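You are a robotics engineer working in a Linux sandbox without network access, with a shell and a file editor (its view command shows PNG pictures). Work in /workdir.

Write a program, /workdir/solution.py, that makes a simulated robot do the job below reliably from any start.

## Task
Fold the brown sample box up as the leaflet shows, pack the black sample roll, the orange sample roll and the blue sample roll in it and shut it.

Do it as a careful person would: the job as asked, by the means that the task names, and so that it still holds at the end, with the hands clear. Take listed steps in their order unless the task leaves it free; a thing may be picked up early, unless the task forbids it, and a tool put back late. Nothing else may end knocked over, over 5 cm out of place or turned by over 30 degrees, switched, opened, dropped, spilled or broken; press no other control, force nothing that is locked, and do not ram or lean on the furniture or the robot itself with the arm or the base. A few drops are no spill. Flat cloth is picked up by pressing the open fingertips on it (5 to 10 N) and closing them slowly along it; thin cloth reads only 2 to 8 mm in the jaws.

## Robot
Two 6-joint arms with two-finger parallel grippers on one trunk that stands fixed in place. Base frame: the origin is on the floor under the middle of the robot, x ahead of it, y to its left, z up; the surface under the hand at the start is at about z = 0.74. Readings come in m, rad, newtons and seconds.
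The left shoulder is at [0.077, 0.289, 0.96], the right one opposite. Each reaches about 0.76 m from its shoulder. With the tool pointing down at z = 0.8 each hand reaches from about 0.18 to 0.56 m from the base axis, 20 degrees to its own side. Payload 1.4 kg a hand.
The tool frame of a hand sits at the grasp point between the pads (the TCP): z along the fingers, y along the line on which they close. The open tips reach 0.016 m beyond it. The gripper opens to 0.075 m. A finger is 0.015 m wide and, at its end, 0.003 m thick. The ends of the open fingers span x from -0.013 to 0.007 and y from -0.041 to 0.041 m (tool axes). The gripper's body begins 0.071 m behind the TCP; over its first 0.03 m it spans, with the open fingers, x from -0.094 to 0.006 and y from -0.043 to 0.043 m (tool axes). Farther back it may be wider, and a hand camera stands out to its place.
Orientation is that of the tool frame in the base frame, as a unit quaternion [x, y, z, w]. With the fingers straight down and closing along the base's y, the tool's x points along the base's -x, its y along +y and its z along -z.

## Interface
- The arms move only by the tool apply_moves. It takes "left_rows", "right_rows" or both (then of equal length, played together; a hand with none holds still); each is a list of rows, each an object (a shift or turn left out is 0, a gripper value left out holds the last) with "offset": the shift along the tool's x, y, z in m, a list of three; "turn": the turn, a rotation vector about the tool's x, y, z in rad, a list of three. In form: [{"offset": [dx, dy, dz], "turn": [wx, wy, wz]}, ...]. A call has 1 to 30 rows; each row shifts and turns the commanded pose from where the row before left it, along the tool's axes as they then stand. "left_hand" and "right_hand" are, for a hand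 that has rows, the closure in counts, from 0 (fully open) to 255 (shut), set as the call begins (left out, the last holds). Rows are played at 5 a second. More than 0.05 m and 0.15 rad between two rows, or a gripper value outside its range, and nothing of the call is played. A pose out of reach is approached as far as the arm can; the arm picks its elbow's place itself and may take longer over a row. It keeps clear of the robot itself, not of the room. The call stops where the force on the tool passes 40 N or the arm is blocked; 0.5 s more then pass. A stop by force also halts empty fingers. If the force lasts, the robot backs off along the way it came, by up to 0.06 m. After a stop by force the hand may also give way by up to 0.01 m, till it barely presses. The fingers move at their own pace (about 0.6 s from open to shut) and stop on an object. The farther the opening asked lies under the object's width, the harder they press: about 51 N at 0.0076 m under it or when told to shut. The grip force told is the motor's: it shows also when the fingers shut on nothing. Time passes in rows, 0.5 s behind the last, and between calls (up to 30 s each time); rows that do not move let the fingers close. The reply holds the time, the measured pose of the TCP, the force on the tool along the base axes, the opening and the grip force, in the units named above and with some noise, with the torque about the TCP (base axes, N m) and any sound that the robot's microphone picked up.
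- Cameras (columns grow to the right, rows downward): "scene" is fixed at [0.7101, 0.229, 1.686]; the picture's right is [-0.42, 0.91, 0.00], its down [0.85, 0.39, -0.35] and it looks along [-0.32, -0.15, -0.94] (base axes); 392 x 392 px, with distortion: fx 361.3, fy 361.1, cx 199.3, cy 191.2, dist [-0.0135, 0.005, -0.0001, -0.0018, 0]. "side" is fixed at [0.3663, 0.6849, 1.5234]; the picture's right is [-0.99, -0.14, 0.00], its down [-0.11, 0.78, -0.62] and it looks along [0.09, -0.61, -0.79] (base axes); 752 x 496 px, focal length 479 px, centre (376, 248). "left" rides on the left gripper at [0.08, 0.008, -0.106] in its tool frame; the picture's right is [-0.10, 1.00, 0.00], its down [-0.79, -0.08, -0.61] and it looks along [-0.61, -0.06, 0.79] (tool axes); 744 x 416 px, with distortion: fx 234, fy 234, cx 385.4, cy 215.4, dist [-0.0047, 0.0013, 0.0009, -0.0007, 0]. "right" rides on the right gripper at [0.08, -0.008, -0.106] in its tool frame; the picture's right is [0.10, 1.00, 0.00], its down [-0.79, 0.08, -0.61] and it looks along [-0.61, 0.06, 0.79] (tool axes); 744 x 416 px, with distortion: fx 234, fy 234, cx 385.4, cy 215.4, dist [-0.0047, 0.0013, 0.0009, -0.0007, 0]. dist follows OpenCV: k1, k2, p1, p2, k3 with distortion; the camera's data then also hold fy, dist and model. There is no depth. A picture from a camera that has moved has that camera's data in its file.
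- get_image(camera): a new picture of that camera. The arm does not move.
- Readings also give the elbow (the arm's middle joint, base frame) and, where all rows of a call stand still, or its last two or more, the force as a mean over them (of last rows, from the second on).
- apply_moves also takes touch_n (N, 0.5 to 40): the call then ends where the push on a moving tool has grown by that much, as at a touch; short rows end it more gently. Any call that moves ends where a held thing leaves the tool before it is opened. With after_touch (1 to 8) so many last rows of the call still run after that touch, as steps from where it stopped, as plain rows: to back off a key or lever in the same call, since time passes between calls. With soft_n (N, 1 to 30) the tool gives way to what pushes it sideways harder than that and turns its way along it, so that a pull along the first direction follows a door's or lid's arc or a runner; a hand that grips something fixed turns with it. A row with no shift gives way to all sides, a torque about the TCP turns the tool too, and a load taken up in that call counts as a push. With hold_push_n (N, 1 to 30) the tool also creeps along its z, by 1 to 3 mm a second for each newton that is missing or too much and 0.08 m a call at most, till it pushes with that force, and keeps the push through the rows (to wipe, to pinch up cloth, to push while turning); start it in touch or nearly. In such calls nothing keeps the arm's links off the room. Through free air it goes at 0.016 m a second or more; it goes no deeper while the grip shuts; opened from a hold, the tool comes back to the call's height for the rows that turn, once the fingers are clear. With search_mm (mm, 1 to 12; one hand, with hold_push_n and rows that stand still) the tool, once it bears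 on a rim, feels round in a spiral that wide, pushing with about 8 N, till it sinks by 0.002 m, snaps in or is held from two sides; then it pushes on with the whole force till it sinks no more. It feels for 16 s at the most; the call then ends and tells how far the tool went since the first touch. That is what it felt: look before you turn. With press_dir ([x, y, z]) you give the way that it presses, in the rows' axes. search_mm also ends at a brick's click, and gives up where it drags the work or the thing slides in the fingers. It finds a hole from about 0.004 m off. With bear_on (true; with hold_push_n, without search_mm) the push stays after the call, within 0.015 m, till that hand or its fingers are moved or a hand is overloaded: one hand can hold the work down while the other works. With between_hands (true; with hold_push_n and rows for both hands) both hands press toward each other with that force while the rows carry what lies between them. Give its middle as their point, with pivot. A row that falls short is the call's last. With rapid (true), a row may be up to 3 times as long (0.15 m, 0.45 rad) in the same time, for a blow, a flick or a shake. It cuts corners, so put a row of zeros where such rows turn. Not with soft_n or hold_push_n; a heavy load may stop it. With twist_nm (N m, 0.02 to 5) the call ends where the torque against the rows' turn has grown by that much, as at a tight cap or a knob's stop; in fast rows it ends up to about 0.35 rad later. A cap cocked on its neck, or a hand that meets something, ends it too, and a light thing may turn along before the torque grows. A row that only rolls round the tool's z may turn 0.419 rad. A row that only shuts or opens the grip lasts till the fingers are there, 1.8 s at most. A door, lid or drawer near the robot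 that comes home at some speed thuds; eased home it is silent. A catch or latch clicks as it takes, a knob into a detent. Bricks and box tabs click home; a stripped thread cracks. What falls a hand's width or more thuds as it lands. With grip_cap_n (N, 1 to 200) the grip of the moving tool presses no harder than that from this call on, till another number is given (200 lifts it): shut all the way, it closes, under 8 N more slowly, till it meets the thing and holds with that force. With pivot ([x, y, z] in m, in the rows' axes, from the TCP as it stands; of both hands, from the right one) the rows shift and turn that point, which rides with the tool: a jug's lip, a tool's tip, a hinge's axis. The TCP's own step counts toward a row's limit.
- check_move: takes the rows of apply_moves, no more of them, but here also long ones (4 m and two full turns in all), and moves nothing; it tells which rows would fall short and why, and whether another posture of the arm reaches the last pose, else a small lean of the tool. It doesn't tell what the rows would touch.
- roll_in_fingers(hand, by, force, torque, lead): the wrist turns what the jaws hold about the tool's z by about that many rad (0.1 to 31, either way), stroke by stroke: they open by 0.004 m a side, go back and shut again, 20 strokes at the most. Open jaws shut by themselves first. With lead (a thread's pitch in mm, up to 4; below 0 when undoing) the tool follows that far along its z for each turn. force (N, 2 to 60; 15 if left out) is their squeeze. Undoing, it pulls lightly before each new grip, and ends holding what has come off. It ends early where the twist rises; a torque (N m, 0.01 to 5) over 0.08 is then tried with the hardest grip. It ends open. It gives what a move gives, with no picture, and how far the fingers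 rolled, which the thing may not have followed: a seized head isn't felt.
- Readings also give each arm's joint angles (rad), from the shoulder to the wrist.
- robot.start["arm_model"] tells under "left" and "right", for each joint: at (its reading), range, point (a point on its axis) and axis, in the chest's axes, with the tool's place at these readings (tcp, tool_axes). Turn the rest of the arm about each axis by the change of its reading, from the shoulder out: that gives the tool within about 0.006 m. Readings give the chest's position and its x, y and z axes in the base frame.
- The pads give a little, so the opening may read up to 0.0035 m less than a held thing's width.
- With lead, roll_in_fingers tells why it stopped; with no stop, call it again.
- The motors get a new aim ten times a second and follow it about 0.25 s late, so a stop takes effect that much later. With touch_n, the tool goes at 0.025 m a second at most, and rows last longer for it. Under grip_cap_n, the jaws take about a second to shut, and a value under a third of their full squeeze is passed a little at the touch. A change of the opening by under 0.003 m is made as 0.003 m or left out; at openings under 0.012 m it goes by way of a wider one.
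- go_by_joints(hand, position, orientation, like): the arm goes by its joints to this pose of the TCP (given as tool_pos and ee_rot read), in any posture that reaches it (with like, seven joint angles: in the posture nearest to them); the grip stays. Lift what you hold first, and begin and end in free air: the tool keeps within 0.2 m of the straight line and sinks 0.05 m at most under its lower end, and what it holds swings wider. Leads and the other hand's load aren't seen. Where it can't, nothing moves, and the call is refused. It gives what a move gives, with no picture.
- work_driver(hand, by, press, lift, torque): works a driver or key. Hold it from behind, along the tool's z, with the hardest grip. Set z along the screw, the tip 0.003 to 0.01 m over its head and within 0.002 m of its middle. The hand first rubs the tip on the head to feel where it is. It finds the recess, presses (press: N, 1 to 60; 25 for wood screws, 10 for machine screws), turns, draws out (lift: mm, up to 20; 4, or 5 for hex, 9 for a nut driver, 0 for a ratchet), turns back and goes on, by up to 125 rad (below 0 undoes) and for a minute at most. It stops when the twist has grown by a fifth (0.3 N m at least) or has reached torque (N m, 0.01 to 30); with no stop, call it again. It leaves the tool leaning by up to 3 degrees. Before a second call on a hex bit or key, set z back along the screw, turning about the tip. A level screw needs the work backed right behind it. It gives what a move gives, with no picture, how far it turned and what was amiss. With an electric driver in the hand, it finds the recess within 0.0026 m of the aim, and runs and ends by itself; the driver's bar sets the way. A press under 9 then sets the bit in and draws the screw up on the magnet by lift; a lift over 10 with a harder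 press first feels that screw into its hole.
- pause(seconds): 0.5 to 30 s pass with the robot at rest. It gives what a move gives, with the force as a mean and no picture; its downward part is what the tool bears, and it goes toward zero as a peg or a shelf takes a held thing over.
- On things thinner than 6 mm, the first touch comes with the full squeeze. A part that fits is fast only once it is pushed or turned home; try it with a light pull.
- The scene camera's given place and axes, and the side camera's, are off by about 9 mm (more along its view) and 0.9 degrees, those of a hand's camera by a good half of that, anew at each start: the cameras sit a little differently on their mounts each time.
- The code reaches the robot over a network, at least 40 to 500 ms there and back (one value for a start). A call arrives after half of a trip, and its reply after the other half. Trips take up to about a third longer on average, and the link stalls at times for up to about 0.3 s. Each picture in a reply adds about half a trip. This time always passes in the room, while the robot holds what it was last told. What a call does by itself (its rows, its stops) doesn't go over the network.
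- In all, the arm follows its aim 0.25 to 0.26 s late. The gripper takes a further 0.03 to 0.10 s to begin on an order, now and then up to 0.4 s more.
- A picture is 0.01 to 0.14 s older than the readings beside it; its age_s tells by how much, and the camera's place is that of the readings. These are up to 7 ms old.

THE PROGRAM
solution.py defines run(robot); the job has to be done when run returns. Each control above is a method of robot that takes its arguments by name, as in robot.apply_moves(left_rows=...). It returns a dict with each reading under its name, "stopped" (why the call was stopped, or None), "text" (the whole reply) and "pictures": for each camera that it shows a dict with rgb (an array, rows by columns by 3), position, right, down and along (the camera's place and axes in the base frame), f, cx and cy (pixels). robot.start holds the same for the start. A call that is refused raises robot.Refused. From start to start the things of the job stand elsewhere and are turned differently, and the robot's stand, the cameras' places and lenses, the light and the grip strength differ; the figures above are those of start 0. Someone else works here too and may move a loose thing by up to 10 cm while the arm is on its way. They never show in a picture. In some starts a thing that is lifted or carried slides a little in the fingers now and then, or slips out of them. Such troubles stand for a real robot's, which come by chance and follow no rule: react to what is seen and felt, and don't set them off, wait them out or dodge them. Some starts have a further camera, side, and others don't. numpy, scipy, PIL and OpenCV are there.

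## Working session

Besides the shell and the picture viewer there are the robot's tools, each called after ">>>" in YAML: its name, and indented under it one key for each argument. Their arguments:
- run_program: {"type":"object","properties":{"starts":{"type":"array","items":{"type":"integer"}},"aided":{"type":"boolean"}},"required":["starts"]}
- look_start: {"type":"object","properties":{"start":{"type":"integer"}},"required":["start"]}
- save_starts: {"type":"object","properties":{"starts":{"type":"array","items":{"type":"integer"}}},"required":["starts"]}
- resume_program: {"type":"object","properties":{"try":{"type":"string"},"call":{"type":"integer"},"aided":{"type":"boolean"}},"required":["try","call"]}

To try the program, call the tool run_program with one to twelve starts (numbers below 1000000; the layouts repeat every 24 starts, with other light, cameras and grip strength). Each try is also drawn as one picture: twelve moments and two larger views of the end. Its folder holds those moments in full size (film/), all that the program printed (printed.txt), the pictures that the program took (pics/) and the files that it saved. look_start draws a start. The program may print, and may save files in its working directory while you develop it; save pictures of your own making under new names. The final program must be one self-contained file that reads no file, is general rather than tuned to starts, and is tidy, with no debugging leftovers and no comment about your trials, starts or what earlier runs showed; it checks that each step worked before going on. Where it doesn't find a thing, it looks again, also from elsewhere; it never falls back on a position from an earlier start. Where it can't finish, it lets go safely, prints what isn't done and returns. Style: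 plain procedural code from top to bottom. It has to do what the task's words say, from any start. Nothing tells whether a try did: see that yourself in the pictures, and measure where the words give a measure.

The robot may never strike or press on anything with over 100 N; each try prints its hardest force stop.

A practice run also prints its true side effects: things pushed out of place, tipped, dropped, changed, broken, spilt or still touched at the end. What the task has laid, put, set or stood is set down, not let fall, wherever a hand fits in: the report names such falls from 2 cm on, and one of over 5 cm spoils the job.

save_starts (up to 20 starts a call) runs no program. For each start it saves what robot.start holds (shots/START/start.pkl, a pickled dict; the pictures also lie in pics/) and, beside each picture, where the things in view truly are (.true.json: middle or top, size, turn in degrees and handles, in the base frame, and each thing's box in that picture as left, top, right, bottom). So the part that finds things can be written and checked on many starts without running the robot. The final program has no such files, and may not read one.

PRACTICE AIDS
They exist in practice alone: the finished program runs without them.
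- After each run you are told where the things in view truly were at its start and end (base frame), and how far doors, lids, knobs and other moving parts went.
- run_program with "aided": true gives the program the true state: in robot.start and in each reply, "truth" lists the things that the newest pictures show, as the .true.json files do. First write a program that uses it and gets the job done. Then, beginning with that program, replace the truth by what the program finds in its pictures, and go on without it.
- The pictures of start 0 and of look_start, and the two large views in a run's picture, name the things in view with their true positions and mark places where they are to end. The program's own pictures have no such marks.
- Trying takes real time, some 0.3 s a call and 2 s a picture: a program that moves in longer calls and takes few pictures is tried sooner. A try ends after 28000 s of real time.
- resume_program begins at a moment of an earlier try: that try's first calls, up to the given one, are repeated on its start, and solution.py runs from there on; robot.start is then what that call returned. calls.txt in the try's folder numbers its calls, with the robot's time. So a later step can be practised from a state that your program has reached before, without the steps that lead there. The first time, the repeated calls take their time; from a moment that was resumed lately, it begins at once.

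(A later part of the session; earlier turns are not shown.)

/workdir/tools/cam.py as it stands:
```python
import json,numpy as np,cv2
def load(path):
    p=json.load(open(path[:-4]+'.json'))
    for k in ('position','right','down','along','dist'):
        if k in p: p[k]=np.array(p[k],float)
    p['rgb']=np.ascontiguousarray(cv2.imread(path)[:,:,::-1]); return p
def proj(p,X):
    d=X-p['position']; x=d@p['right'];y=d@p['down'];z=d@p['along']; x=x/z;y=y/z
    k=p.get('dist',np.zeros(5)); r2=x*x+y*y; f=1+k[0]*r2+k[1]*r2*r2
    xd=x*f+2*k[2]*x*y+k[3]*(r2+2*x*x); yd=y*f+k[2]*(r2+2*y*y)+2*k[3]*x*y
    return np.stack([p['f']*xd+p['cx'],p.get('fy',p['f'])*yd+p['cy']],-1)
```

```bash
cd /workdir; cat exp/fold.py exp/turn.py exp/side.py exp/two.py exp/e5.py exp/e7.py; cat mk; cat tools/map.py
```

```text
def E(phi): return np.array([np.cos(rad(phi)),np.sin(rad(phi)),0])
Z=np.array([0,0,1.])
def angs(names): return ' '.join('%s%.0f'%(n,ang(n)) for n in names)
def leave(h,up=.06,**kw):
    p,R=meas(h); mv(h,[(p,R),(p+Z*up,R)],**kw); look(h,say=False); setbox()
def press_pose(box,p,R,F,h,dt=True):
    R=box[1]@R; pose=(box[0]+box[1]@np.array(p,float)-R@(np.array(TIP)+dtip(h)),R); B=G['B']; G['B']=box
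    pose=loaded(h,pose,F); G['B']=B; return pose
def drag(h,goal,P=11):
    for k in range(3):
        setbox(); b=G['B']; da=Rot.from_matrix(goal[1]@b[1].T).magnitude(); d=np.linalg.norm(goal[0]-b[0]); print('drag',b[0],G['th']['']['yaw'])
        if d<.025 and da<.1: break
        opts=[]
        for su,sv in ((-1,-1),(-1,1),(1,1),(1,-1)):
            p=(.101*su,.08*sv,.003)
            for yaw in (0,180):
                for pitch in (0,15,-15,28,-28):
                    R=ori(yaw,pitch); sc=[min(slack(h,press_pose(blend(b,goal,t),p,R,(0,0,-P),h),0),slack(h,press_pose(blend(b,goal,t),p+Z*.05,R,(0,0,0),h))) for t in (0,.25,.5,.75,1)]
                    sc=np.minimum.accumulate(sc); n=int((sc>.1).sum()); opts.append((n+min(sc[max(n-1,0)],.6)-abs(pitch)*.01,(n-1)/4,p,yaw,pitch))
        sc,T,p,yaw,pitch=max(opts); print('  ',sc,T,p,yaw,pitch); R=ori(yaw,pitch); G['Bh'][h]=b
        hold(h,counts(.055),1,grip_cap_n=200); travel(h,H(h,p+Z*.05,R)); look(h,say=False); mv(h,H(h,p+Z*.01,R)); look(h,say=False); mv(h,H(h,p,R,F=(0,0,-P)),step=.01)
        b0=G['Bh'][h]; b1=(b0[0]+goal[0]-b[0],goal[1]@b[1].T@b0[1]); d=b1[0]+b1[1]@p-b0[0]-b0[1]@p; d=.3*P*d/np.linalg.norm(d)
        mv(h,[press_pose(blend(b0,b1,t),p,R,blend(b0,b1,t)[1].T@d-P*Z,h) for t in np.linspace(0,T,7)[1:]],step=.015,ang=.07); leave(h,.05)
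def seat(h,hinge,phi,s,a,w,P,lam,pitch=0,top=.05,both=True):
    e=E(phi); A=np.array([*hinge,0])-a*e; xc=.006 if pitch>0 else -.0045 if pitch<0 else .001
    O=lambda lam:ori(phi-90*s,pitch,s*lam); tip=lambda w:(xc,-s*w/2,.016)
    hold(h,counts(w),2,grip_cap_n=200)
    travel(h,H(h,A+Z*top,O(lam),tip(w)),.80); look(h,say=False)
    mv(h,H(h,A+Z*.011,O(lam),tip(w))); look(h,say=False)
    mv(h,H(h,A+Z*.002,O(lam),tip(w),(0,0,-P),(xc,-s*.008,.016) if both else None),step=.006)
    return A,O,tip
def lift(h,names,hinge,phi,s,a,L,lams,P=18,cap=10,pitch=0,gap=.007,bias=.3):
    w=min(a+L+gap,.075); lam=-np.degrees(CARD/w)
    A,O,tip=seat(h,hinge,phi,s,a,w,P,lam,pitch)
    hold(h,255,5,grip_cap_n=cap); look(h,say=False); w=op(h); A=tipat(h,tip(w)); print(names[0],'lift w%.1f'%(w*1000),(A*1000).round(1),(tipat(h,tip(-w))*1000).round(1),end=' '); A[2]=.003
    for i,lam in enumerate(lams):
        pose=H(h,A-E(phi)*.002*i,O(lam),tip(op(h)),-P*(Z+bias*E(phi)))
        if ik(h,*pose)[1]<.06 or ik(h,*pose)[2]<.003: print('limit',ik(h,*pose)[1:],end=' '); break
        r=mv(h,pose,ang=.1); print('| %d w%.0f'%(lam,op(h)*1000),angs(names),end=' ')
        if op(h)<.012 or r['stopped']: break
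    hold(h,counts(op(h)+.02),2,grip_cap_n=200); mv(h,H(h,A,O(0),tip(op(h)),(0,0,-8)),grip={h:0}); leave(h); print('rest',angs(names))
def bend(h,names,hinge,phi,s,a,L,ths,P=24,cap=24,r=.028,pitch=0,bite=.004):
    t=rad(ang(names[0])); w=min(a+L*np.cos(t)+.008,.075)
    A,O,tip=seat(h,hinge,phi,s,a,w,P,2,pitch,.06,False); look(h,say=False); A=tipat(h,tip(w)); a=(np.array([*hinge,0])-A)@E(phi); A[2]=.003; print(names[0],'bend a%.1f'%(a*1000))
    x,z=a+L*np.cos(t)+.0015*np.sin(t),L*np.sin(t)-.003; o0=z
    for i,th in enumerate([np.degrees(t),*ths]):
        t=rad(th); x,z=a+L*np.cos(t)+.0015*np.sin(t),L*np.sin(t)-.0015*np.cos(t)-.0015; d=np.hypot(x,z); o=max(o0-.003*i,min(o0,.012)); w=np.sqrt(d*d-o*o); lam=np.degrees(np.arctan2(z,x)-np.arcsin(o/d))
        if th>90+lam: x,z=a+r*np.cos(t)+.0015*np.sin(t),r*np.sin(t)-.0015*np.cos(t)-.0015; w=np.hypot(x,z); lam=np.degrees(np.arctan2(z,x))
        q=mv(h,[H(h,A-E(phi)*.001*i,O(lam),tip(w),-P*(Z+.3*E(phi)))]*2,grip={h:counts(w-bite)},grip_cap_n=cap)
        print('  t%d lam%.0f w%.0f | %s w%.1f g%.0f'%(th,lam,w*1000,angs(names),op(h)*1000,q[h+'_grasp_force']),np.round(q[h+'_contact_force']),(tipat(h,tip(op(h)))*1000).round(),G['th']['']['centre'],G['th']['']['tilt'])
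        if q['stopped']: break
    mv(h,H(h,A,O(lam),tip(.04),(0,0,-12)),grip={h:counts(.04)},grip_cap_n=200); mv(h,H(h,A,O(5),tip(.075),(0,0,-12)),grip={h:0}); leave(h,.07); print('rest',angs(names))

HULL=np.array([(x,y,z) for x in (-.094,.006) for y in (-.043,.043) for z in (-.071,-.101)]+[(.095,y,-.106) for y in (-.02,.02)]+[(-.052,y,-.032) for y in (-.013,.013)])
def slack(h,pose,table=1):
    "how well the arm can stand at this pose; below 0 it cannot"
    p,R=pose; q,m,rc=ik(h,p,R); hull=p+HULL@R.T; wrist=p+R@[-.044,0,-.166]
    chest=min(np.maximum(hull[:,0]-.195,hull[:,2]-.95).min(),max(wrist[0]-.215,wrist[2]-.975))
    return min((m-.05)/.3,(rc-.004)/.04,(hull[:,2].min()-Z0-.003)/.02 if table else 1,chest/.04,1)
def grip_pose(h,box,A,k,spot,heading,flip,lift=0,back=0,side=0):
    o,Rk=frames(A)[k]; z=E(heading); y=flip*Z; R=box[1]@Rk@np.array([np.cross(y,z),y,z]).T
    return box[0]+box[1]@(o+Rk@[*spot,CARD/2+side]+Z*lift)-R@(np.array([0,0,.016+back])+dtip(h)),R
def between(As,step=8):
    out=[As[0]]
    for b in As[1:]:
        a=out[-1]; b={**a,**b}; n=int(np.ceil(max(abs(b[k]-a.get(k,0)) for k in b)/step))
        out+=[{k:a.get(k,0)+(b[k]-a.get(k,0))*(i+1)/n for k in b} for i in range(n)]
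    return out
def blend(a,b,t): return a[0]+(b[0]-a[0])*t,Rot.from_rotvec(Rot.from_matrix(b[1]@a[1].T).as_rotvec()*t).as_matrix()@a[1]
def P3(x,y,a): return np.array([x,y,Z0]),Rz(rad(a))
def choose(h,box,homes,As,back,k,spot,headings,flips=(1,-1),out=None):
    away=(box[0]+(0 if out is None else box[1]@E(out)*.035),box[1])
    path=between(As,20); n=len(path)-1; best=(-9,); last={**path[-1],**back}
    for i,hd in enumerate(headings):
        for f in flips:
            s0=min(slack(h,grip_pose(h,bb,path[0],k,spot,hd,f,0,b)) for bb,b in ((box,0),(away,.045)))-.02*i
            for m,home in enumerate(homes):
                s=s0
                for j,(t,A,b) in enumerate([(1,path[-1],0),(1,last,.06)]+[(min(1,2*j/n),path[j],0) for j in range(1,n)]):
                    if s<=best[0]: break
                    s=min(s,slack(h,grip_pose(h,blend(box,home,t),A,k,spot,hd,f,.004,b))-.02*i-.005*m)
                if s>best[0]: best=(s,hd,f,home)
    return best
def settle(h,pose,n=2,tol=.0012):
    for i in range(n):
        p,R=meas(h); d=pose[0]-p; dR=pose[1]@R.T
        if np.linalg.norm(d)<tol and Rot.from_matrix(dR).magnitude()<.015: break
        c=G['cmd'][h]; mv(h,(c[0]+d,dR@c[1]))
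def keep(h,pose):
    "pose, with the offset that the arm now has from its command"
    p,R=meas(h); c=G['cmd'][h]; return pose[0]+c[0]-p,c[1]@R.T@pose[1]
def travel(h,pose,up=.86):
    "through free air, turning by joints"
    p,R=G['cmd'][h]; q0=ik(h,p,R)[0]; z=max(up,p[2]); a=(np.r_[p[:2],z],R); b=(np.r_[pose[0][:2],max(up,pose[0][2])],pose[1])
    a=a if ik(h,*a)[1]>.03 and ik(h,*a)[2]>.003 else (p,R); b=b if ik(h,*b)[1]>.03 and ik(h,*b)[2]>.003 else pose
    qa,qb=ik(h,*a)[0],ik(h,*b)[0]; n=int(np.abs(qb-qa).max()/.12)+1
    mv(h,[a]+[fk(h,qa+(qb-qa)*t)[:2] for t in np.linspace(0,1,n+1)[1:-1]]+[b,pose],step=.045)
def turn(h,k,spot,As,headings,out=None,flips=(1,-1),w=.03,then=None,names=(),lift=.004,wait=0,back=None,cap=60,low=.002):
    setbox(); A0=truthA(); As=[{**A0,**As[0]},*As[1:]]
    sc,hd,f,home=choose(h,G['B'],[G['B']],As,back,k,spot,headings,flips,out); print(k,'heading',hd,f,'slack %.2f'%sc)
    if sc<-.1: raise RuntimeError('no plan')
    def spots(back,gap):
        box=G['Bh'][h]; p,R=grip_pose(h,box,As[0],k,spot,hd,f)
        if out is None: return p-R[:,2]*back,R
        o,Rk=frames(As[0])[k]; n=box[1]@Rk[:,2]; e=box[1]@E(out); tips=np.array([p+R@(np.array([x,0,.016])+dtip(h))-n*(w/2+y) for x in (-.005,.006) for y in (0,.0025)])
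        p=p+Z*(box[0][2]+low-tips[:,2].min()); rim=box[0]+at(A0,k,RIM[k][0])@box[1].T; mid=p+R@(np.array(TIP)+dtip(h))
        return p+e*(-((rim-mid)@n).min()+gap-w/2)/-(e@n)-R[:,2]*back,R
    hold(h,counts(w),1,grip_cap_n=200); G['Bh'][h]=G['B']
    travel(h,spots(.045,.011)); look(h,say=False)
    pre=spots(.025,.011); mv(h,pre); settle(h,pre); ff=look(h,say=False)
    mv(h,[keep(h,spots(0,.010)),keep(h,spots(0,-.002))],step=.01); pic(h)
    hold(h,255,4,grip_cap_n=cap); print('  fit',ff and (ff['found'],ff['tried']),'w%.1f'%(op(h)*1000),angs([k,*names]))
    if op(h)<.001: raise RuntimeError('empty')
    b=G['Bh'][h]; d=meas(h)[0]-grip_pose(h,b,As[0],k,spot,hd,f)[0]; b0=(b[0]+d*[1,1,0],b[1]); print('  d',(b[1].T@d*1000).round(1)); look(h,say=False); print('  seen',(b[1].T@(G['Bh'][h][0]-b0[0])*1000).round(1))
    path=between(As); n=len(path)-1
    for i in range(1,n+1,3):
        r=mv(h,[grip_pose(h,b0,path[j],k,spot,hd,f,lift) for j in range(i,min(i+3,n+1))]); print('  ->%.0f'%path[min(i+2,n)][names[0] if names else k],angs([k,*names]),'w%.1f'%(op(h)*1000),np.round(r[h+'_contact_force']),np.round(r[h+'_moment'],2),G['th']['']['tilt'])
    pic(h)
    if wait: pause(wait)
    path=between([path[-1],back]); mv(h,[grip_pose(h,b0,A,k,spot,hd,f,lift) for A in path[1:]]); b1=b0
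    if then is not None:
        setbox(); b1=(b0[0]+then[0]-G['B'][0],then[1]@G['B'][1].T@b0[1]); mv(h,[grip_pose(h,blend(b0,b1,t),path[-1],k,spot,hd,f,lift) for t in (.25,.5,.75,1)],step=.02,ang=.1)
    hold(h,counts(w),2,grip_cap_n=200); mv(h,grip_pose(h,b1,path[-1],k,spot,hd,f,lift,.06)); look(h,say=False); setbox(); print('  rest',angs([k,*names]),G['th']['']['centre'],G['th']['']['yaw'])
def side_up(h,side,ear,su,sv,g,smax,p2,p3):
    for k in range(4):
        lift(h,[ear],(.1*su,.0832*sv),90*sv,sv,.012,.0453 if sv>0 else .0493,[8,18,28,36,44,52],P=16,cap=8)
        if ang(ear)>=g-44: break
    turn(h,ear,(.101*su,.097*sv),[{ear:g},{side:smax}],[-90*sv-su*sv*d for d in (25,30,35,20,40,45,15,50)],90*sv,names=[side],back={side:25,ear:g-10},then=p2)
    turn(h,side,(.096*su,.083*sv),[{side:62},{side:150}],[90+90*su+su*d for d in (0,10,20,30,-10)],90-90*su,names=[side,ear],back={side:84},then=p3)
OTHER={'left':'right','right':'left'}
REST={h:(np.array([.30,.36*s,.93]),ori(0)) for h,s in (('left',1),('right',-1))}
def balls(h,pose):
    p,R=pose; pts=fk(h,ik(h,p,R)[0])[2]
    c=[p+R@np.array(x) for x in ((0,0,0),(-.02,0,-.04),(-.07,0,-.085),(-.02,0,-.085),(.08,0,-.106),(-.044,0,-.13))]+[pts[3],pts[2],(pts[1]+pts[2])/2,pts[1]]
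    return np.array(c),np.array([.02,.045,.05,.05,.03,.05,.06,.055,.05,.06])
def apart(h,pose,others):
    a,ra=balls(h,pose); return min([(np.linalg.norm(a[:,None]-b,axis=2)-ra[:,None]-rb).min() for b,rb in others]+[1])
def tip_pose(h,box,p,R,tip=TIP): R=box[1]@R; return box[0]+box[1]@np.array(p,float)-R@(np.array(tip,float)+dtip(h)),R
def best_turn(h,points,cands,others=[],F=None,low=0):
    b=G['B']; best=(-99,)
    for cost,R in cands:
        s=1-cost
        for p in points:
            pose=tip_pose(h,b,p,R); s=min(s,slack(h,pose)-cost,apart(h,pose,others)/.04-cost,((pose[0]+HULL[:10]@pose[1].T)[:,2].min()-Z0-low)/.01-cost)
            if F is not None: s=min(s,slack(h,loaded(h,pose,F),0)-cost)
            if s<=best[0]: break
        if s>best[0]: best=(s,R)
    return best
def park(h):
    travel(h,REST[h],.88)
def press(h,spots,others,P=14):
    setbox(); cands=[((abs(p)+abs(r))*.004,ori(y,p,r)) for p in (0,15,30,42) for r in (0,-20,20,-40,40) for y in range(-180,180,30) if np.hypot(p,r)<52]
    s,R,p=max(((*best_turn(h,[(*p,.003),(*p,.06)],cands,others,(0,0,-P),.02),p) for p in spots),key=lambda t:t[0]); print('press',h,p,'%.2f'%s,ypr(R).round())
    G['Bh'][h]=G['B']; hold(h,255,1,grip_cap_n=200); travel(h,H(h,(*p,.06),R),.84); look(h,say=False); mv(h,H(h,(*p,.012),R))
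    r=mv(h,H(h,(*p,.003),R,F=(0,0,-P)),step=.012); status('pressed',(h,)); return [balls(h,meas(h))]
def ear_path(su,sv,es,r=.029,z=.012):
    return [np.array([su*(.0865-r*np.sin(t)+.008*np.cos(t)),sv*(.0832+r*np.cos(t)+.006*np.sin(t)),z]) for t in rad(es)]
def ear_plan(h,su,sv,others=[]):
    pts=ear_path(su,sv,[-20,30,90,145]); pts+=[pts[0]+Z*.045]
    s,R=best_turn(h,pts,[(abs(d)*.003+abs(r)*.005+abs(p-35)*.005,ori(-90*sv+d,p,r)) for p in (35,25,45,15) for d in (0,-20,20,-40,40) for r in (0,-15,15,-30,30)],others,low=.012)
    return s,R,[balls(h,tip_pose(h,G['B'],p,R)) for p in pts]
def ear_in(h,name,su,sv,others,emax=150):
    setbox(); s,R,_=ear_plan(h,su,sv,others); print(name,'%.2f'%s,ypr(R).round()); pts=ear_path(su,sv,np.r_[-20,np.arange(10,emax+1,20)])
    G['Bh'][h]=G['B']; hold(h,255,1,grip_cap_n=200); travel(h,H(h,pts[0]+Z*.045,R),.84); look(h,say=False); pre=H(h,pts[0]+Z*.02,R); mv(h,pre); settle(h,pre)
    off=G['cmd'][h][0]-meas(h)[0],G['cmd'][h][1]@meas(h)[1].T; K=lambda p,F=None:(lambda q:(q[0]+off[0],off[1]@q[1]))(H(h,p,R,F=F))
    mv(h,K(pts[0]))
    for i in range(1,len(pts),2):
        w=[]
        for j in range(i,min(i+2,len(pts))):
            t=rad(j*20-10); w.append(K(pts[j],(1+j*.35)*np.array([-su*np.cos(t),-sv*np.sin(t),0])))
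        mv(h,w,step=.012); print('  ->%d'%(j*20-10),angs([name,name[0]+'S']),(tipat(h)*1000).round(),(pts[j]*1000).round(),np.round(G['r'][h+'_contact_force']))
    pic(h); mv(h,[K(p) for p in ear_path(su,sv,[110,80,50])]+[K(ear_path(su,sv,[50])[0]+Z*.06)],step=.02); look(h,say=False); print('  rest',angs([name,name[0]+'S']),G['th']['']['centre'],G['th']['']['yaw'])
def ears(h,sv,spots):
    setbox(); o=OTHER[h]; others=press(o,spots,ear_plan(h,1,sv)[2]+ear_plan(h,-1,sv)[2])
    for su in (1,-1): ear_in(h,'LR'[su>0]+'FB'[sv>0]+'E',su,sv,others)
    leave(o)
def resume(robot):
    init(robot); pic('scene'); setbox()
def cal(h):
    if h not in G['cal']: hold(h,0,3,grip_cap_n=200); look(h,say=False)
def side_up(h,side,ear,su,sv,g,smax,p2,p3):
    for k in range(4):
        lift(h,[ear],(.1*su,.0832*sv),90*sv,sv,.012,.0453 if sv>0 else .0493,[8,18,28,36,44,52],P=16,cap=8)
        if ang(ear)>=20: break
    turn(h,ear,(.101*su,.097*sv),[{ear:g},{side:smax}],[-90*sv-su*sv*d for d in (25,30,35,20,40,45,15,50)],90*sv,names=[side],back={side:25,ear:g-10},then=p2)
    turn(h,side,(.096*su,.083*sv),[{side:62},{side:150}],[90+90*su+su*d for d in (0,10,20,30,-10)],90-90*su,names=[side,ear],back={side:84},then=p3)
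def run(robot):
    init(robot); setbox(); h='left'
    go('right',(np.array([0.3,-0.3,0.95]),T0)); calibrate(h,-90); drag(h,P3(.41,.21,42))
    side_up(h,'RS','RBE',1,1,62,64,P3(.41,.18,55),P3(.40,.3,42))
    side_up(h,'LS','LFE',-1,-1,70,60,P3(.42,.2,60),P3(.40,.15,0))
def run(robot):
    resume(robot); h='left'; calibrate(h,-90); drag(h,P3(.39,.32,42))
    side_up(h,'LS','LFE',-1,-1,75,60,P3(.42,.2,60),P3(.39,.14,15))
    print('T',G['r']['t']); park('left'); go('right',(np.array([0.36,-0.25,0.84]),ori(0))); cal('right')
    ears('left',1,[(0,-.105),(-.04,-.105),(-.03,-.15),(0,-.05)]); park('right')
    ears('right',-1,[(0,.105),(0,.16),(0,.05)])
#!/bin/sh
cat exp/lib.py exp/see.py exp/hand.py exp/fold.py exp/turn.py exp/two.py exp/side.py exp/$1.py > solution.py; python -m py_compile solution.py
exec(open('/workdir/solution.py').read())
def table(name,h,As,back,k,spot,hds,yaws=(0,15,30,45,60,75),xs=(.36,.40,.44,.48),ys=(.1,.2,.3),out=None):
    print(name)
    for a in yaws:
        print('%4d'%a,end=' ')
        for y in ys:
            for x in xs:
                b=P3(x,y,a); r=choose(h,b,[b],As,back,k,spot,hds,out=out); print('%4.1f/%4d%s'%(r[0],r[1],'+-'[r[2]<0]) if r[0]>0 else '    .     ',end='')
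            print('|',end='')
        print()
```

View /workdir/start0/pics/000_side.png

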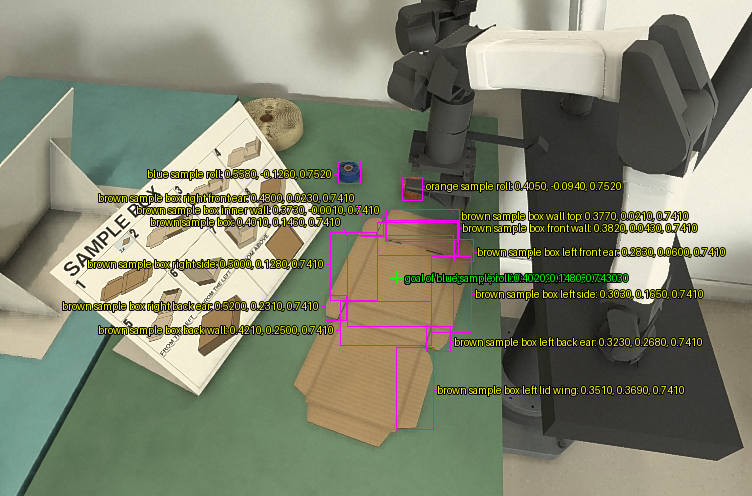

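```bash
cd /workdir; cat tools/top.py | head -40; ls v | head -30; cat tools/L.py; cat tools/lg.py; cat tools/mont.py
```

```text
exec(open('/workdir/tools/L.py').read())
I=[]
for s in range(24):
    cam=start(s)['pictures']['scene']
    xs=np.arange(0.9,0.0,-0.004); ys=np.arange(0.62,-0.5,-0.004); X=np.stack([*np.meshgrid(xs,ys,indexing='ij'),np.full((len(xs),len(ys)),Z0)],-1)
    q=project(cam,X); im=sample(cam['rgb'],q)[...,::-1].copy()
    P=lambda x,y:(int((0.62-y)/.004),int((0.9-x)/.004))
    for x in (.2,.4,.6): cv2.line(im,P(x,.62),P(x,.58),(0,0,255),1)
    for p in ((.4,0),(.06,.3),(.06,-.3)): cv2.circle(im,P(*p),2,(0,0,255),-1)
    cv2.putText(im,str(s),(3,14),0,.5,(0,0,255),2); I.append(im)
tile(I,6)
a.png
b.png
scenes0.png
scenes1.png
import sys,json,pickle,glob,os
sys.path.insert(0,'/workdir/tools')
exec(open('/workdir/exp/lib.py').read()); exec(open('/workdir/exp/see.py').read())
from cam import load
from kin import readlog
def start(s): return pickle.load(open(f'/workdir/shots/{s}/start.pkl','rb'))
def rpose(r,h): return np.array(r[h+'_tool_pos']),Rot.from_quat(r[h+'_ee_rot']).as_matrix()
POSES=json.load(open('/workdir/tools/poses.json'))
def truebox(s):
    x,y,a=POSES[str(s)] if isinstance(POSES,dict) else POSES[s]; return np.array([x,y,Z0]),Rz(a)
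def outline(im,m,col):
    k=im.shape[0]/m.shape[0]; m=cv2.resize(m.astype(np.float32),im.shape[1::-1])>.5
    cv2.drawContours(im,cv2.findContours(m.astype(np.uint8),cv2.RETR_LIST,cv2.CHAIN_APPROX_NONE)[0],-1,col,1)
def tile(I,c,name='a'):
    while len(I)%c: I.append(0*I[0])
    cv2.imwrite(f'/workdir/v/{name}.png',np.vstack([np.hstack(I[i:i+c]) for i in range(0,len(I),c)]))
def rundir(n): return sorted(glob.glob(f'/workdir/runs/{n:03d}_*'))[0]
def runpics(n,cams=('left','right')):
    "(name, hand, cam, reply, cmd, truth) for each hand picture of a run"
    d=rundir(n); log=readlog(d+'/log.pkl'); th={}; T=[]
    for r,c in log:
        tr=r.get('truth') or []; tr=tr['things'] if isinstance(tr,dict) else tr
        th={**th,**{t['name'].replace('brown sample box','').strip():t for t in tr}}; T.append(th)
    last=0
    for f in sorted(glob.glob(d+'/pics/*.png')):
        h=f[:-4].split('_')[-1]
        if h not in cams or '/000_' in f: continue
        cam=load(f); off=np.array([.08,.008 if h=='left' else -.008,-.106])
        e=[np.linalg.norm(rpose(r,h)[0]+rpose(r,h)[1]@off-cam['position'])+(0 if 'age' in r['text'] or 'icture' in r['text'] else .0003)+(1 if i<=last else 0)+i*1e-6 for i,(r,c) in enumerate(log)]
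        last=i=int(np.argmin(e)); yield f.split('/')[-1][:-4],h,cam,log[i][0],log[i][1],T[i]
def thbox(th): return np.r_[th['']['centre'][:2],Z0],Rz(rad(th['']['yaw']))
def thA(th): return {SH[k]:t['now'] for k,t in th.items() if k in SH}
def ypr(R):
    M=R@T0; return np.degrees([np.arctan2(-M[0,1],M[1,1]),-np.arctan2(-M[2,0],M[2,2]),np.arcsin(M[2,1])])
exec(open('/workdir/tools/L.py').read())
log=readlog(rundir(int(sys.argv[1]))+'/log.pkl'); h=sys.argv[4] if len(sys.argv)>4 else 'left'
for r,c in log:
    if float(sys.argv[2])<=r['t']<=float(sys.argv[3]):
        p,R=rpose(r,h); q=np.array(r[h+'_joint angles']); qc=ik(h,*c[h])[0]
        print('%.1f'%r['t'],(p+R@TIP).round(3),ypr(R).round(),'cmd',(c[h][0]+c[h][1]@TIP).round(3),ypr(c[h][1]).round(),'q',q[JI].round(2),'dq',(qc-q)[JI].round(2),'F',np.round(r[h+'_contact_force']),(r['stopped'] or '')[:20])
import cv2,glob,numpy as np,sys
# mont.py run [idx...] : montage of the program's pictures
d=sorted(glob.glob(f'/workdir/runs/{int(sys.argv[1]):03d}_*'))[0]
f=[x for x in sorted(glob.glob(d+'/pics/*.png')) if '/000_' not in x]
sc=1.0;cols=2;idx=[]
for a in sys.argv[2:]:
    if a.startswith('s'): sc=float(a[1:])
    elif a.startswith('c'): cols=int(a[1:])
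    elif ':' in a: idx+=list(range(len(f)))[slice(*[int(t) if t else None for t in a.split(':')])]
    else: idx.append(int(a))
if idx: f=[f[i] for i in idx]
I=[]
for x in f:
    im=cv2.imread(x)
    if 'left' in x[-9:] or 'right' in x[-10:]: im=im[::-1,::-1]
    o=np.zeros((416,744,3),np.uint8); h,w=min(416,im.shape[0]),min(744,im.shape[1]); o[:h,:w]=im[-h:,:w]
    o=cv2.resize(o,None,fx=sc,fy=sc,interpolation=cv2.INTER_AREA if sc<1 else cv2.INTER_CUBIC)
    cv2.putText(o,x.split('/')[-1][:-4],(3,14),0,0.5,(0,0,255),2); I.append(o)
while len(I)%cols: I.append(0*I[0])
cv2.imwrite('/workdir/v/a.png',np.vstack([np.hstack(I[i:i+cols]) for i in range(0,len(I),cols)]))
print(len(f))
```

```bash
cd /workdir; python tools/top.py
```

```text
(no output)
```

View /workdir/v/a.png

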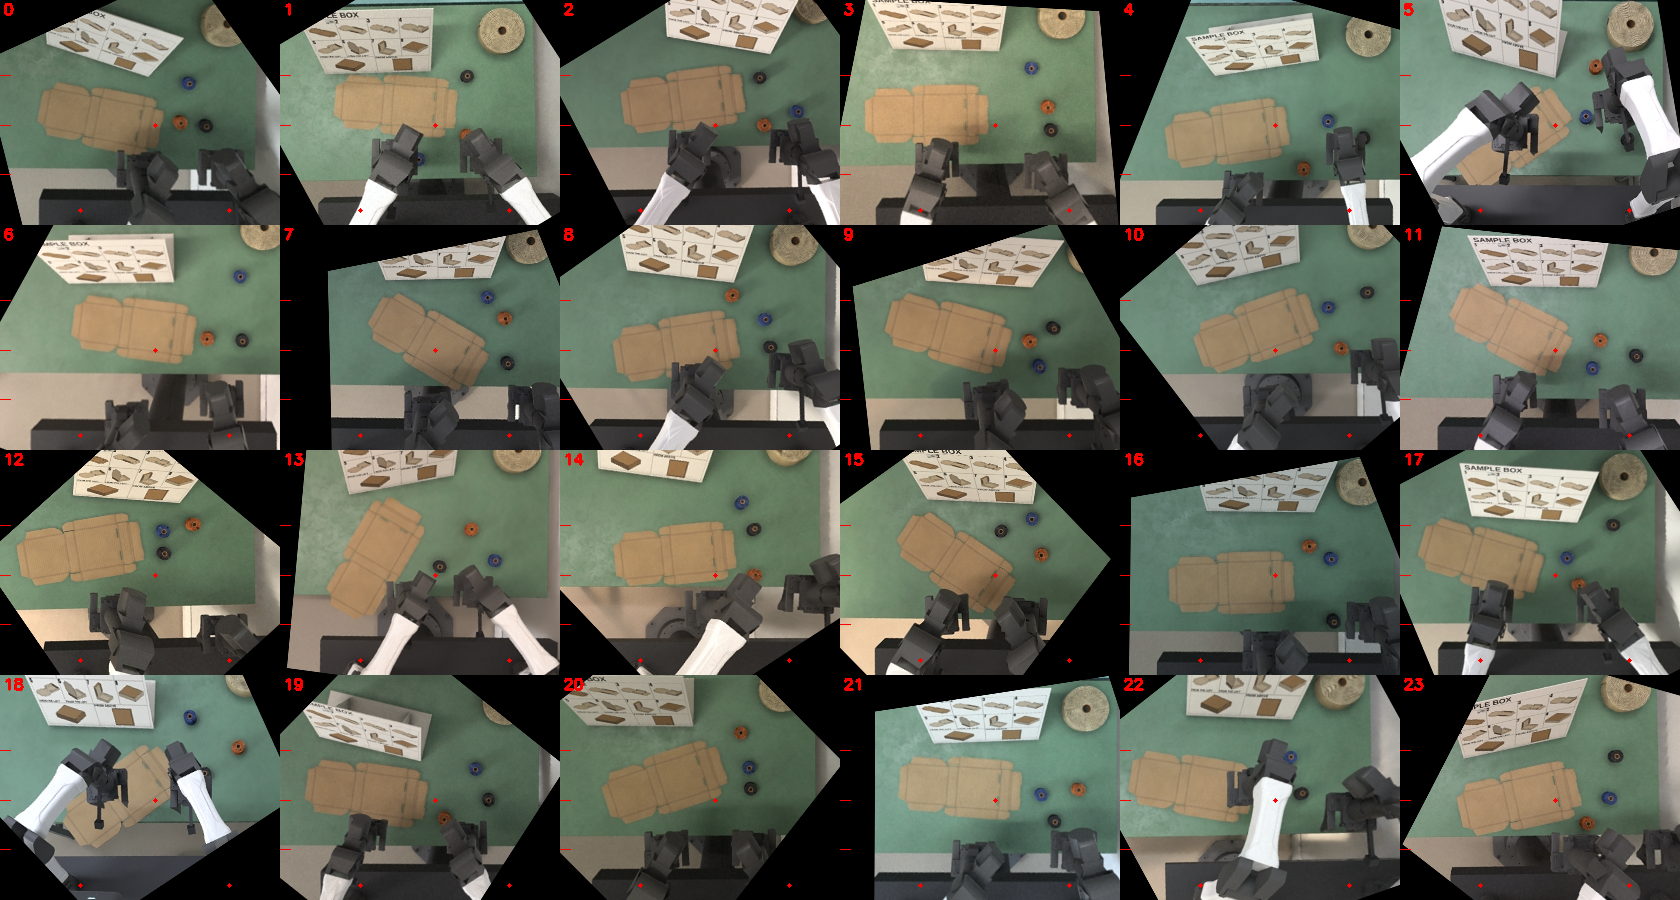

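```bash
cd /workdir; python - <<'E'
import json
d=json.load(open('shots/16/pics/000_scene.true.json'))
t=d['things'] if isinstance(d,dict) else d
print([k for k in d] if isinstance(d,dict) else '')
for x in t:
    if any(s in x['name'] for s in ('wing','flap','inner','orange','back wall')) or x['name']=='brown sample box': print(x)
E
ls runs/040_start16; tail -5 runs/040_start16/calls.txt; sed -n 1,60p runs/041_start16/printed.txt | cut -c1-220
```

```text
['time_s', 'things']
{'name': 'brown sample box', 'centre': [0.401, 0.112, 0.741], 'size': [0.163, 0.173, 0.003], 'yaw': 2.0, 'tilt': 0, 'foot_top_z': [0.74, 0.743], 'box': [180, 191, 251, 258]}
{'name': 'orange sample roll', 'centre': [0.545, -0.114, 0.752], 'size': [0.052, 0.051, 0.025], 'yaw': 149.0, 'tilt': 0, 'foot_top_z': [0.74, 0.765], 'box': [111, 249, 132, 270]}
{'name': 'brown sample box inner wall', 'centre': [0.406, -0.038, 0.741], 'handles': [[0.407, -0.048, 0.741]], 'moves': 'turns', 'axis': [-1.0, -0.03, 0.0], 'pivot': [0.406, -0.019, 0.741], 'now': 0.0, 'shut_open': [90.0, 0.0], 'box': [151, 189, 174, 245]}
{'name': 'brown sample box back wall', 'centre': [0.398, 0.218, 0.741], 'moves': 'turns', 'axis': [1.0, 0.03, 0.0], 'pivot': [0.399, 0.199, 0.741], 'now': -0.0, 'shut_open': [90.0, 0.0], 'box': [245, 200, 265, 260]}
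{'name': 'brown sample box left lid wing', 'centre': [0.303, 0.318, 0.741], 'handles': [[0.295, 0.326, 0.741]], 'moves': 'turns', 'axis': [-0.03, 1.0, 0.0], 'pivot': [0.318, 0.316, 0.741], 'now': 0.0, 'shut_open': [90.0, 0.0], 'box': [268, 195, 322, 211]}
calls.txt
film
film.png
log.pkl
pics
printed.txt
solution.py
178 249.4 s apply_moves
179 251.0 s apply_moves
180 252.4 s apply_moves
181 252.6 s get_image
182 253.9 s apply_moves
tips left [ 0.0534 -2.0808 10.0645] 0.11941052194287483
   see l w30.2 [-13.2  -1.1  78.5] [17.  -2.1 78.3] [-91.7  -1.9  -0.4] 94 102 {}
drag [0.388 0.27  0.74 ] 44.0
   5.6 1.0 (0.101, 0.08, 0.003) 0 0
drag [0.387 0.269 0.74 ] 44.0
   5.6 1.0 (0.101, 0.08, 0.003) 0 0
drag [0.384 0.267 0.74 ] 44.0
   5.6 1.0 (0.101, 0.08, 0.003) 0 0
LFE lift w53.1 [-99.5 -79.4   3.9] [-100.2 -132.4    1.7] | 8 w53 LFE12 | 18 w50 LFE23 | 28 w46 LFE33 | 36 w46 LFE40    | left hand out of reach, approached as far as the arm can: row 1 (row 1: the arm would meet the rob
| 44 w46 LFE41    | left hand out of reach, approached as far as the arm can: row 1 (row 1: the arm would meet the robot's body; short by 0.028 m and 0.035 rad)
| 52 w46 LFE41 STOPPED stopped in row 3 (left hand): the force on the tool passed its limit at 44 
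rest LFE18
LFE lift w47.8 [-98.4 -82.8   5.3] [ -98.2 -130.5    2.9] | 8 w47 LFE29 | 18 w44 LFE40 | 28 w44 LFE52    | left hand out of reach, approached as far as the arm can: row 2 (row 2: the arm would meet the robot's body; shor
| 36 w44 LFE57    | left hand out of reach, approached as far as the arm can: row 1 (row 1: the arm would meet the robot's body; short by 0.023 m and 0.052 rad)
| 44 w44 LFE57    | left hand out of reach, approached as far as the arm can: row 1 (row 1: the arm would meet the robot's body; short by 0.031 m and 0.035 rad)
| 52 w44 LFE57 STOPPED stopped in row 2 (left hand): the force on the tool passed its limit at 46 
rest LFE28
LFE lift w40.9 [-99.7 -76.3   4. ] [ -99.9 -117.1    1.4] | 8 w11 LFE90 rest LFE49
LFE heading 40 1 slack 0.59
  fit (116, 190) w2.0 LFE78 LS1
  d [  2.5 -13.   -3.1]
  seen [13.1 -1.7  0.9]
  ->22 LFE73 LS21 w2.0 [ 2. -4.  2.] [ 0.29 -0.2  -0.07] 0
  ->45 LFE73 LS45 w2.0 [-4.  2.  4.] [ 0.21 -0.29 -0.01] 0
  ->60 LFE74 LS61 w2.0 [-4.  2.  3.] [ 0.2  -0.22  0.  ] 0
Traceback (most recent call last):
  File "solution.py", line 483, in run
    side_up(h,'LS','LFE',-1,-1,75,60,P3(.42,.2,60),P3(.39,.14,15))
    ~~~~~~~^^^^^^^^^^^^^^^^^^^^^^^^^^^^^^^^^^^^^^^^^^^^^^^^^^^^^^^
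  File "solution.py", line 479, in side_up
    turn(h,ear,(.101*su,.097*sv),[{ear:g},{side:smax}],[-90*sv-su*sv*d for d in (25,30,35,20,40,45,15,50)],90*sv,names=[side],back={side:25,ear:g-10},then=p2)
    ~~~~^^^^^^^^^^^^^^^^^^^^^^^^^^^^^^^^^^^^^^^^^^^^^^^^^^^^^^^^^^^^^^^^^^^^^^^^^^^^^^^^^^^^^^^^^^^^^^^^^^^^^^^^^^^^^^^^^^^^^^^^^^^^^^^^^^^^^^^^^^^^^^^^^^^^^^
  File "solution.py", line 422, in turn
    setbox(); b1=(b0[0]+then[0]-G['B'][0],then[1]@G['B'][1].T@b0[1]); mv(h,[grip_pose(h,blend(b0,b1,t),path[-1],k,spot,hd,f,lift) for t in (.25,.5,.75,1)],step=.02,ang=.1)
                                                                      ~~^^^^^^^^^^^^^^^^^^^^^^^^^^^^^^^^^^^^^^^^^^^^^^^^^^^^^^^^^^^^^^^^^^^^^^^^^^^^^^^^^^^^^^^^^^^^^^^^^^^
  File "solution.py", line 294, in mv
    def mv(h,w,**kw): return move(**{h:w},**kw)
                             ~~~~^^^^^^^^^^^^^^
  File "solution.py", line 65, in move
    if mg<0.02 or rc<0.002: raise RuntimeError(f'{h} limit {q.round(2)} {mg:.2f} {rc:.3f}')
                            ^^^^^^^^^^^^^^^^^^^^^^^^^^^^^^^^^^^^^^^^^^^^^^^^^^^^^^^^^^^^^^^
RuntimeError: left limit [0.65 1.47 0.   0.24 1.73 1.97 1.48] -0.19 -0.000
```

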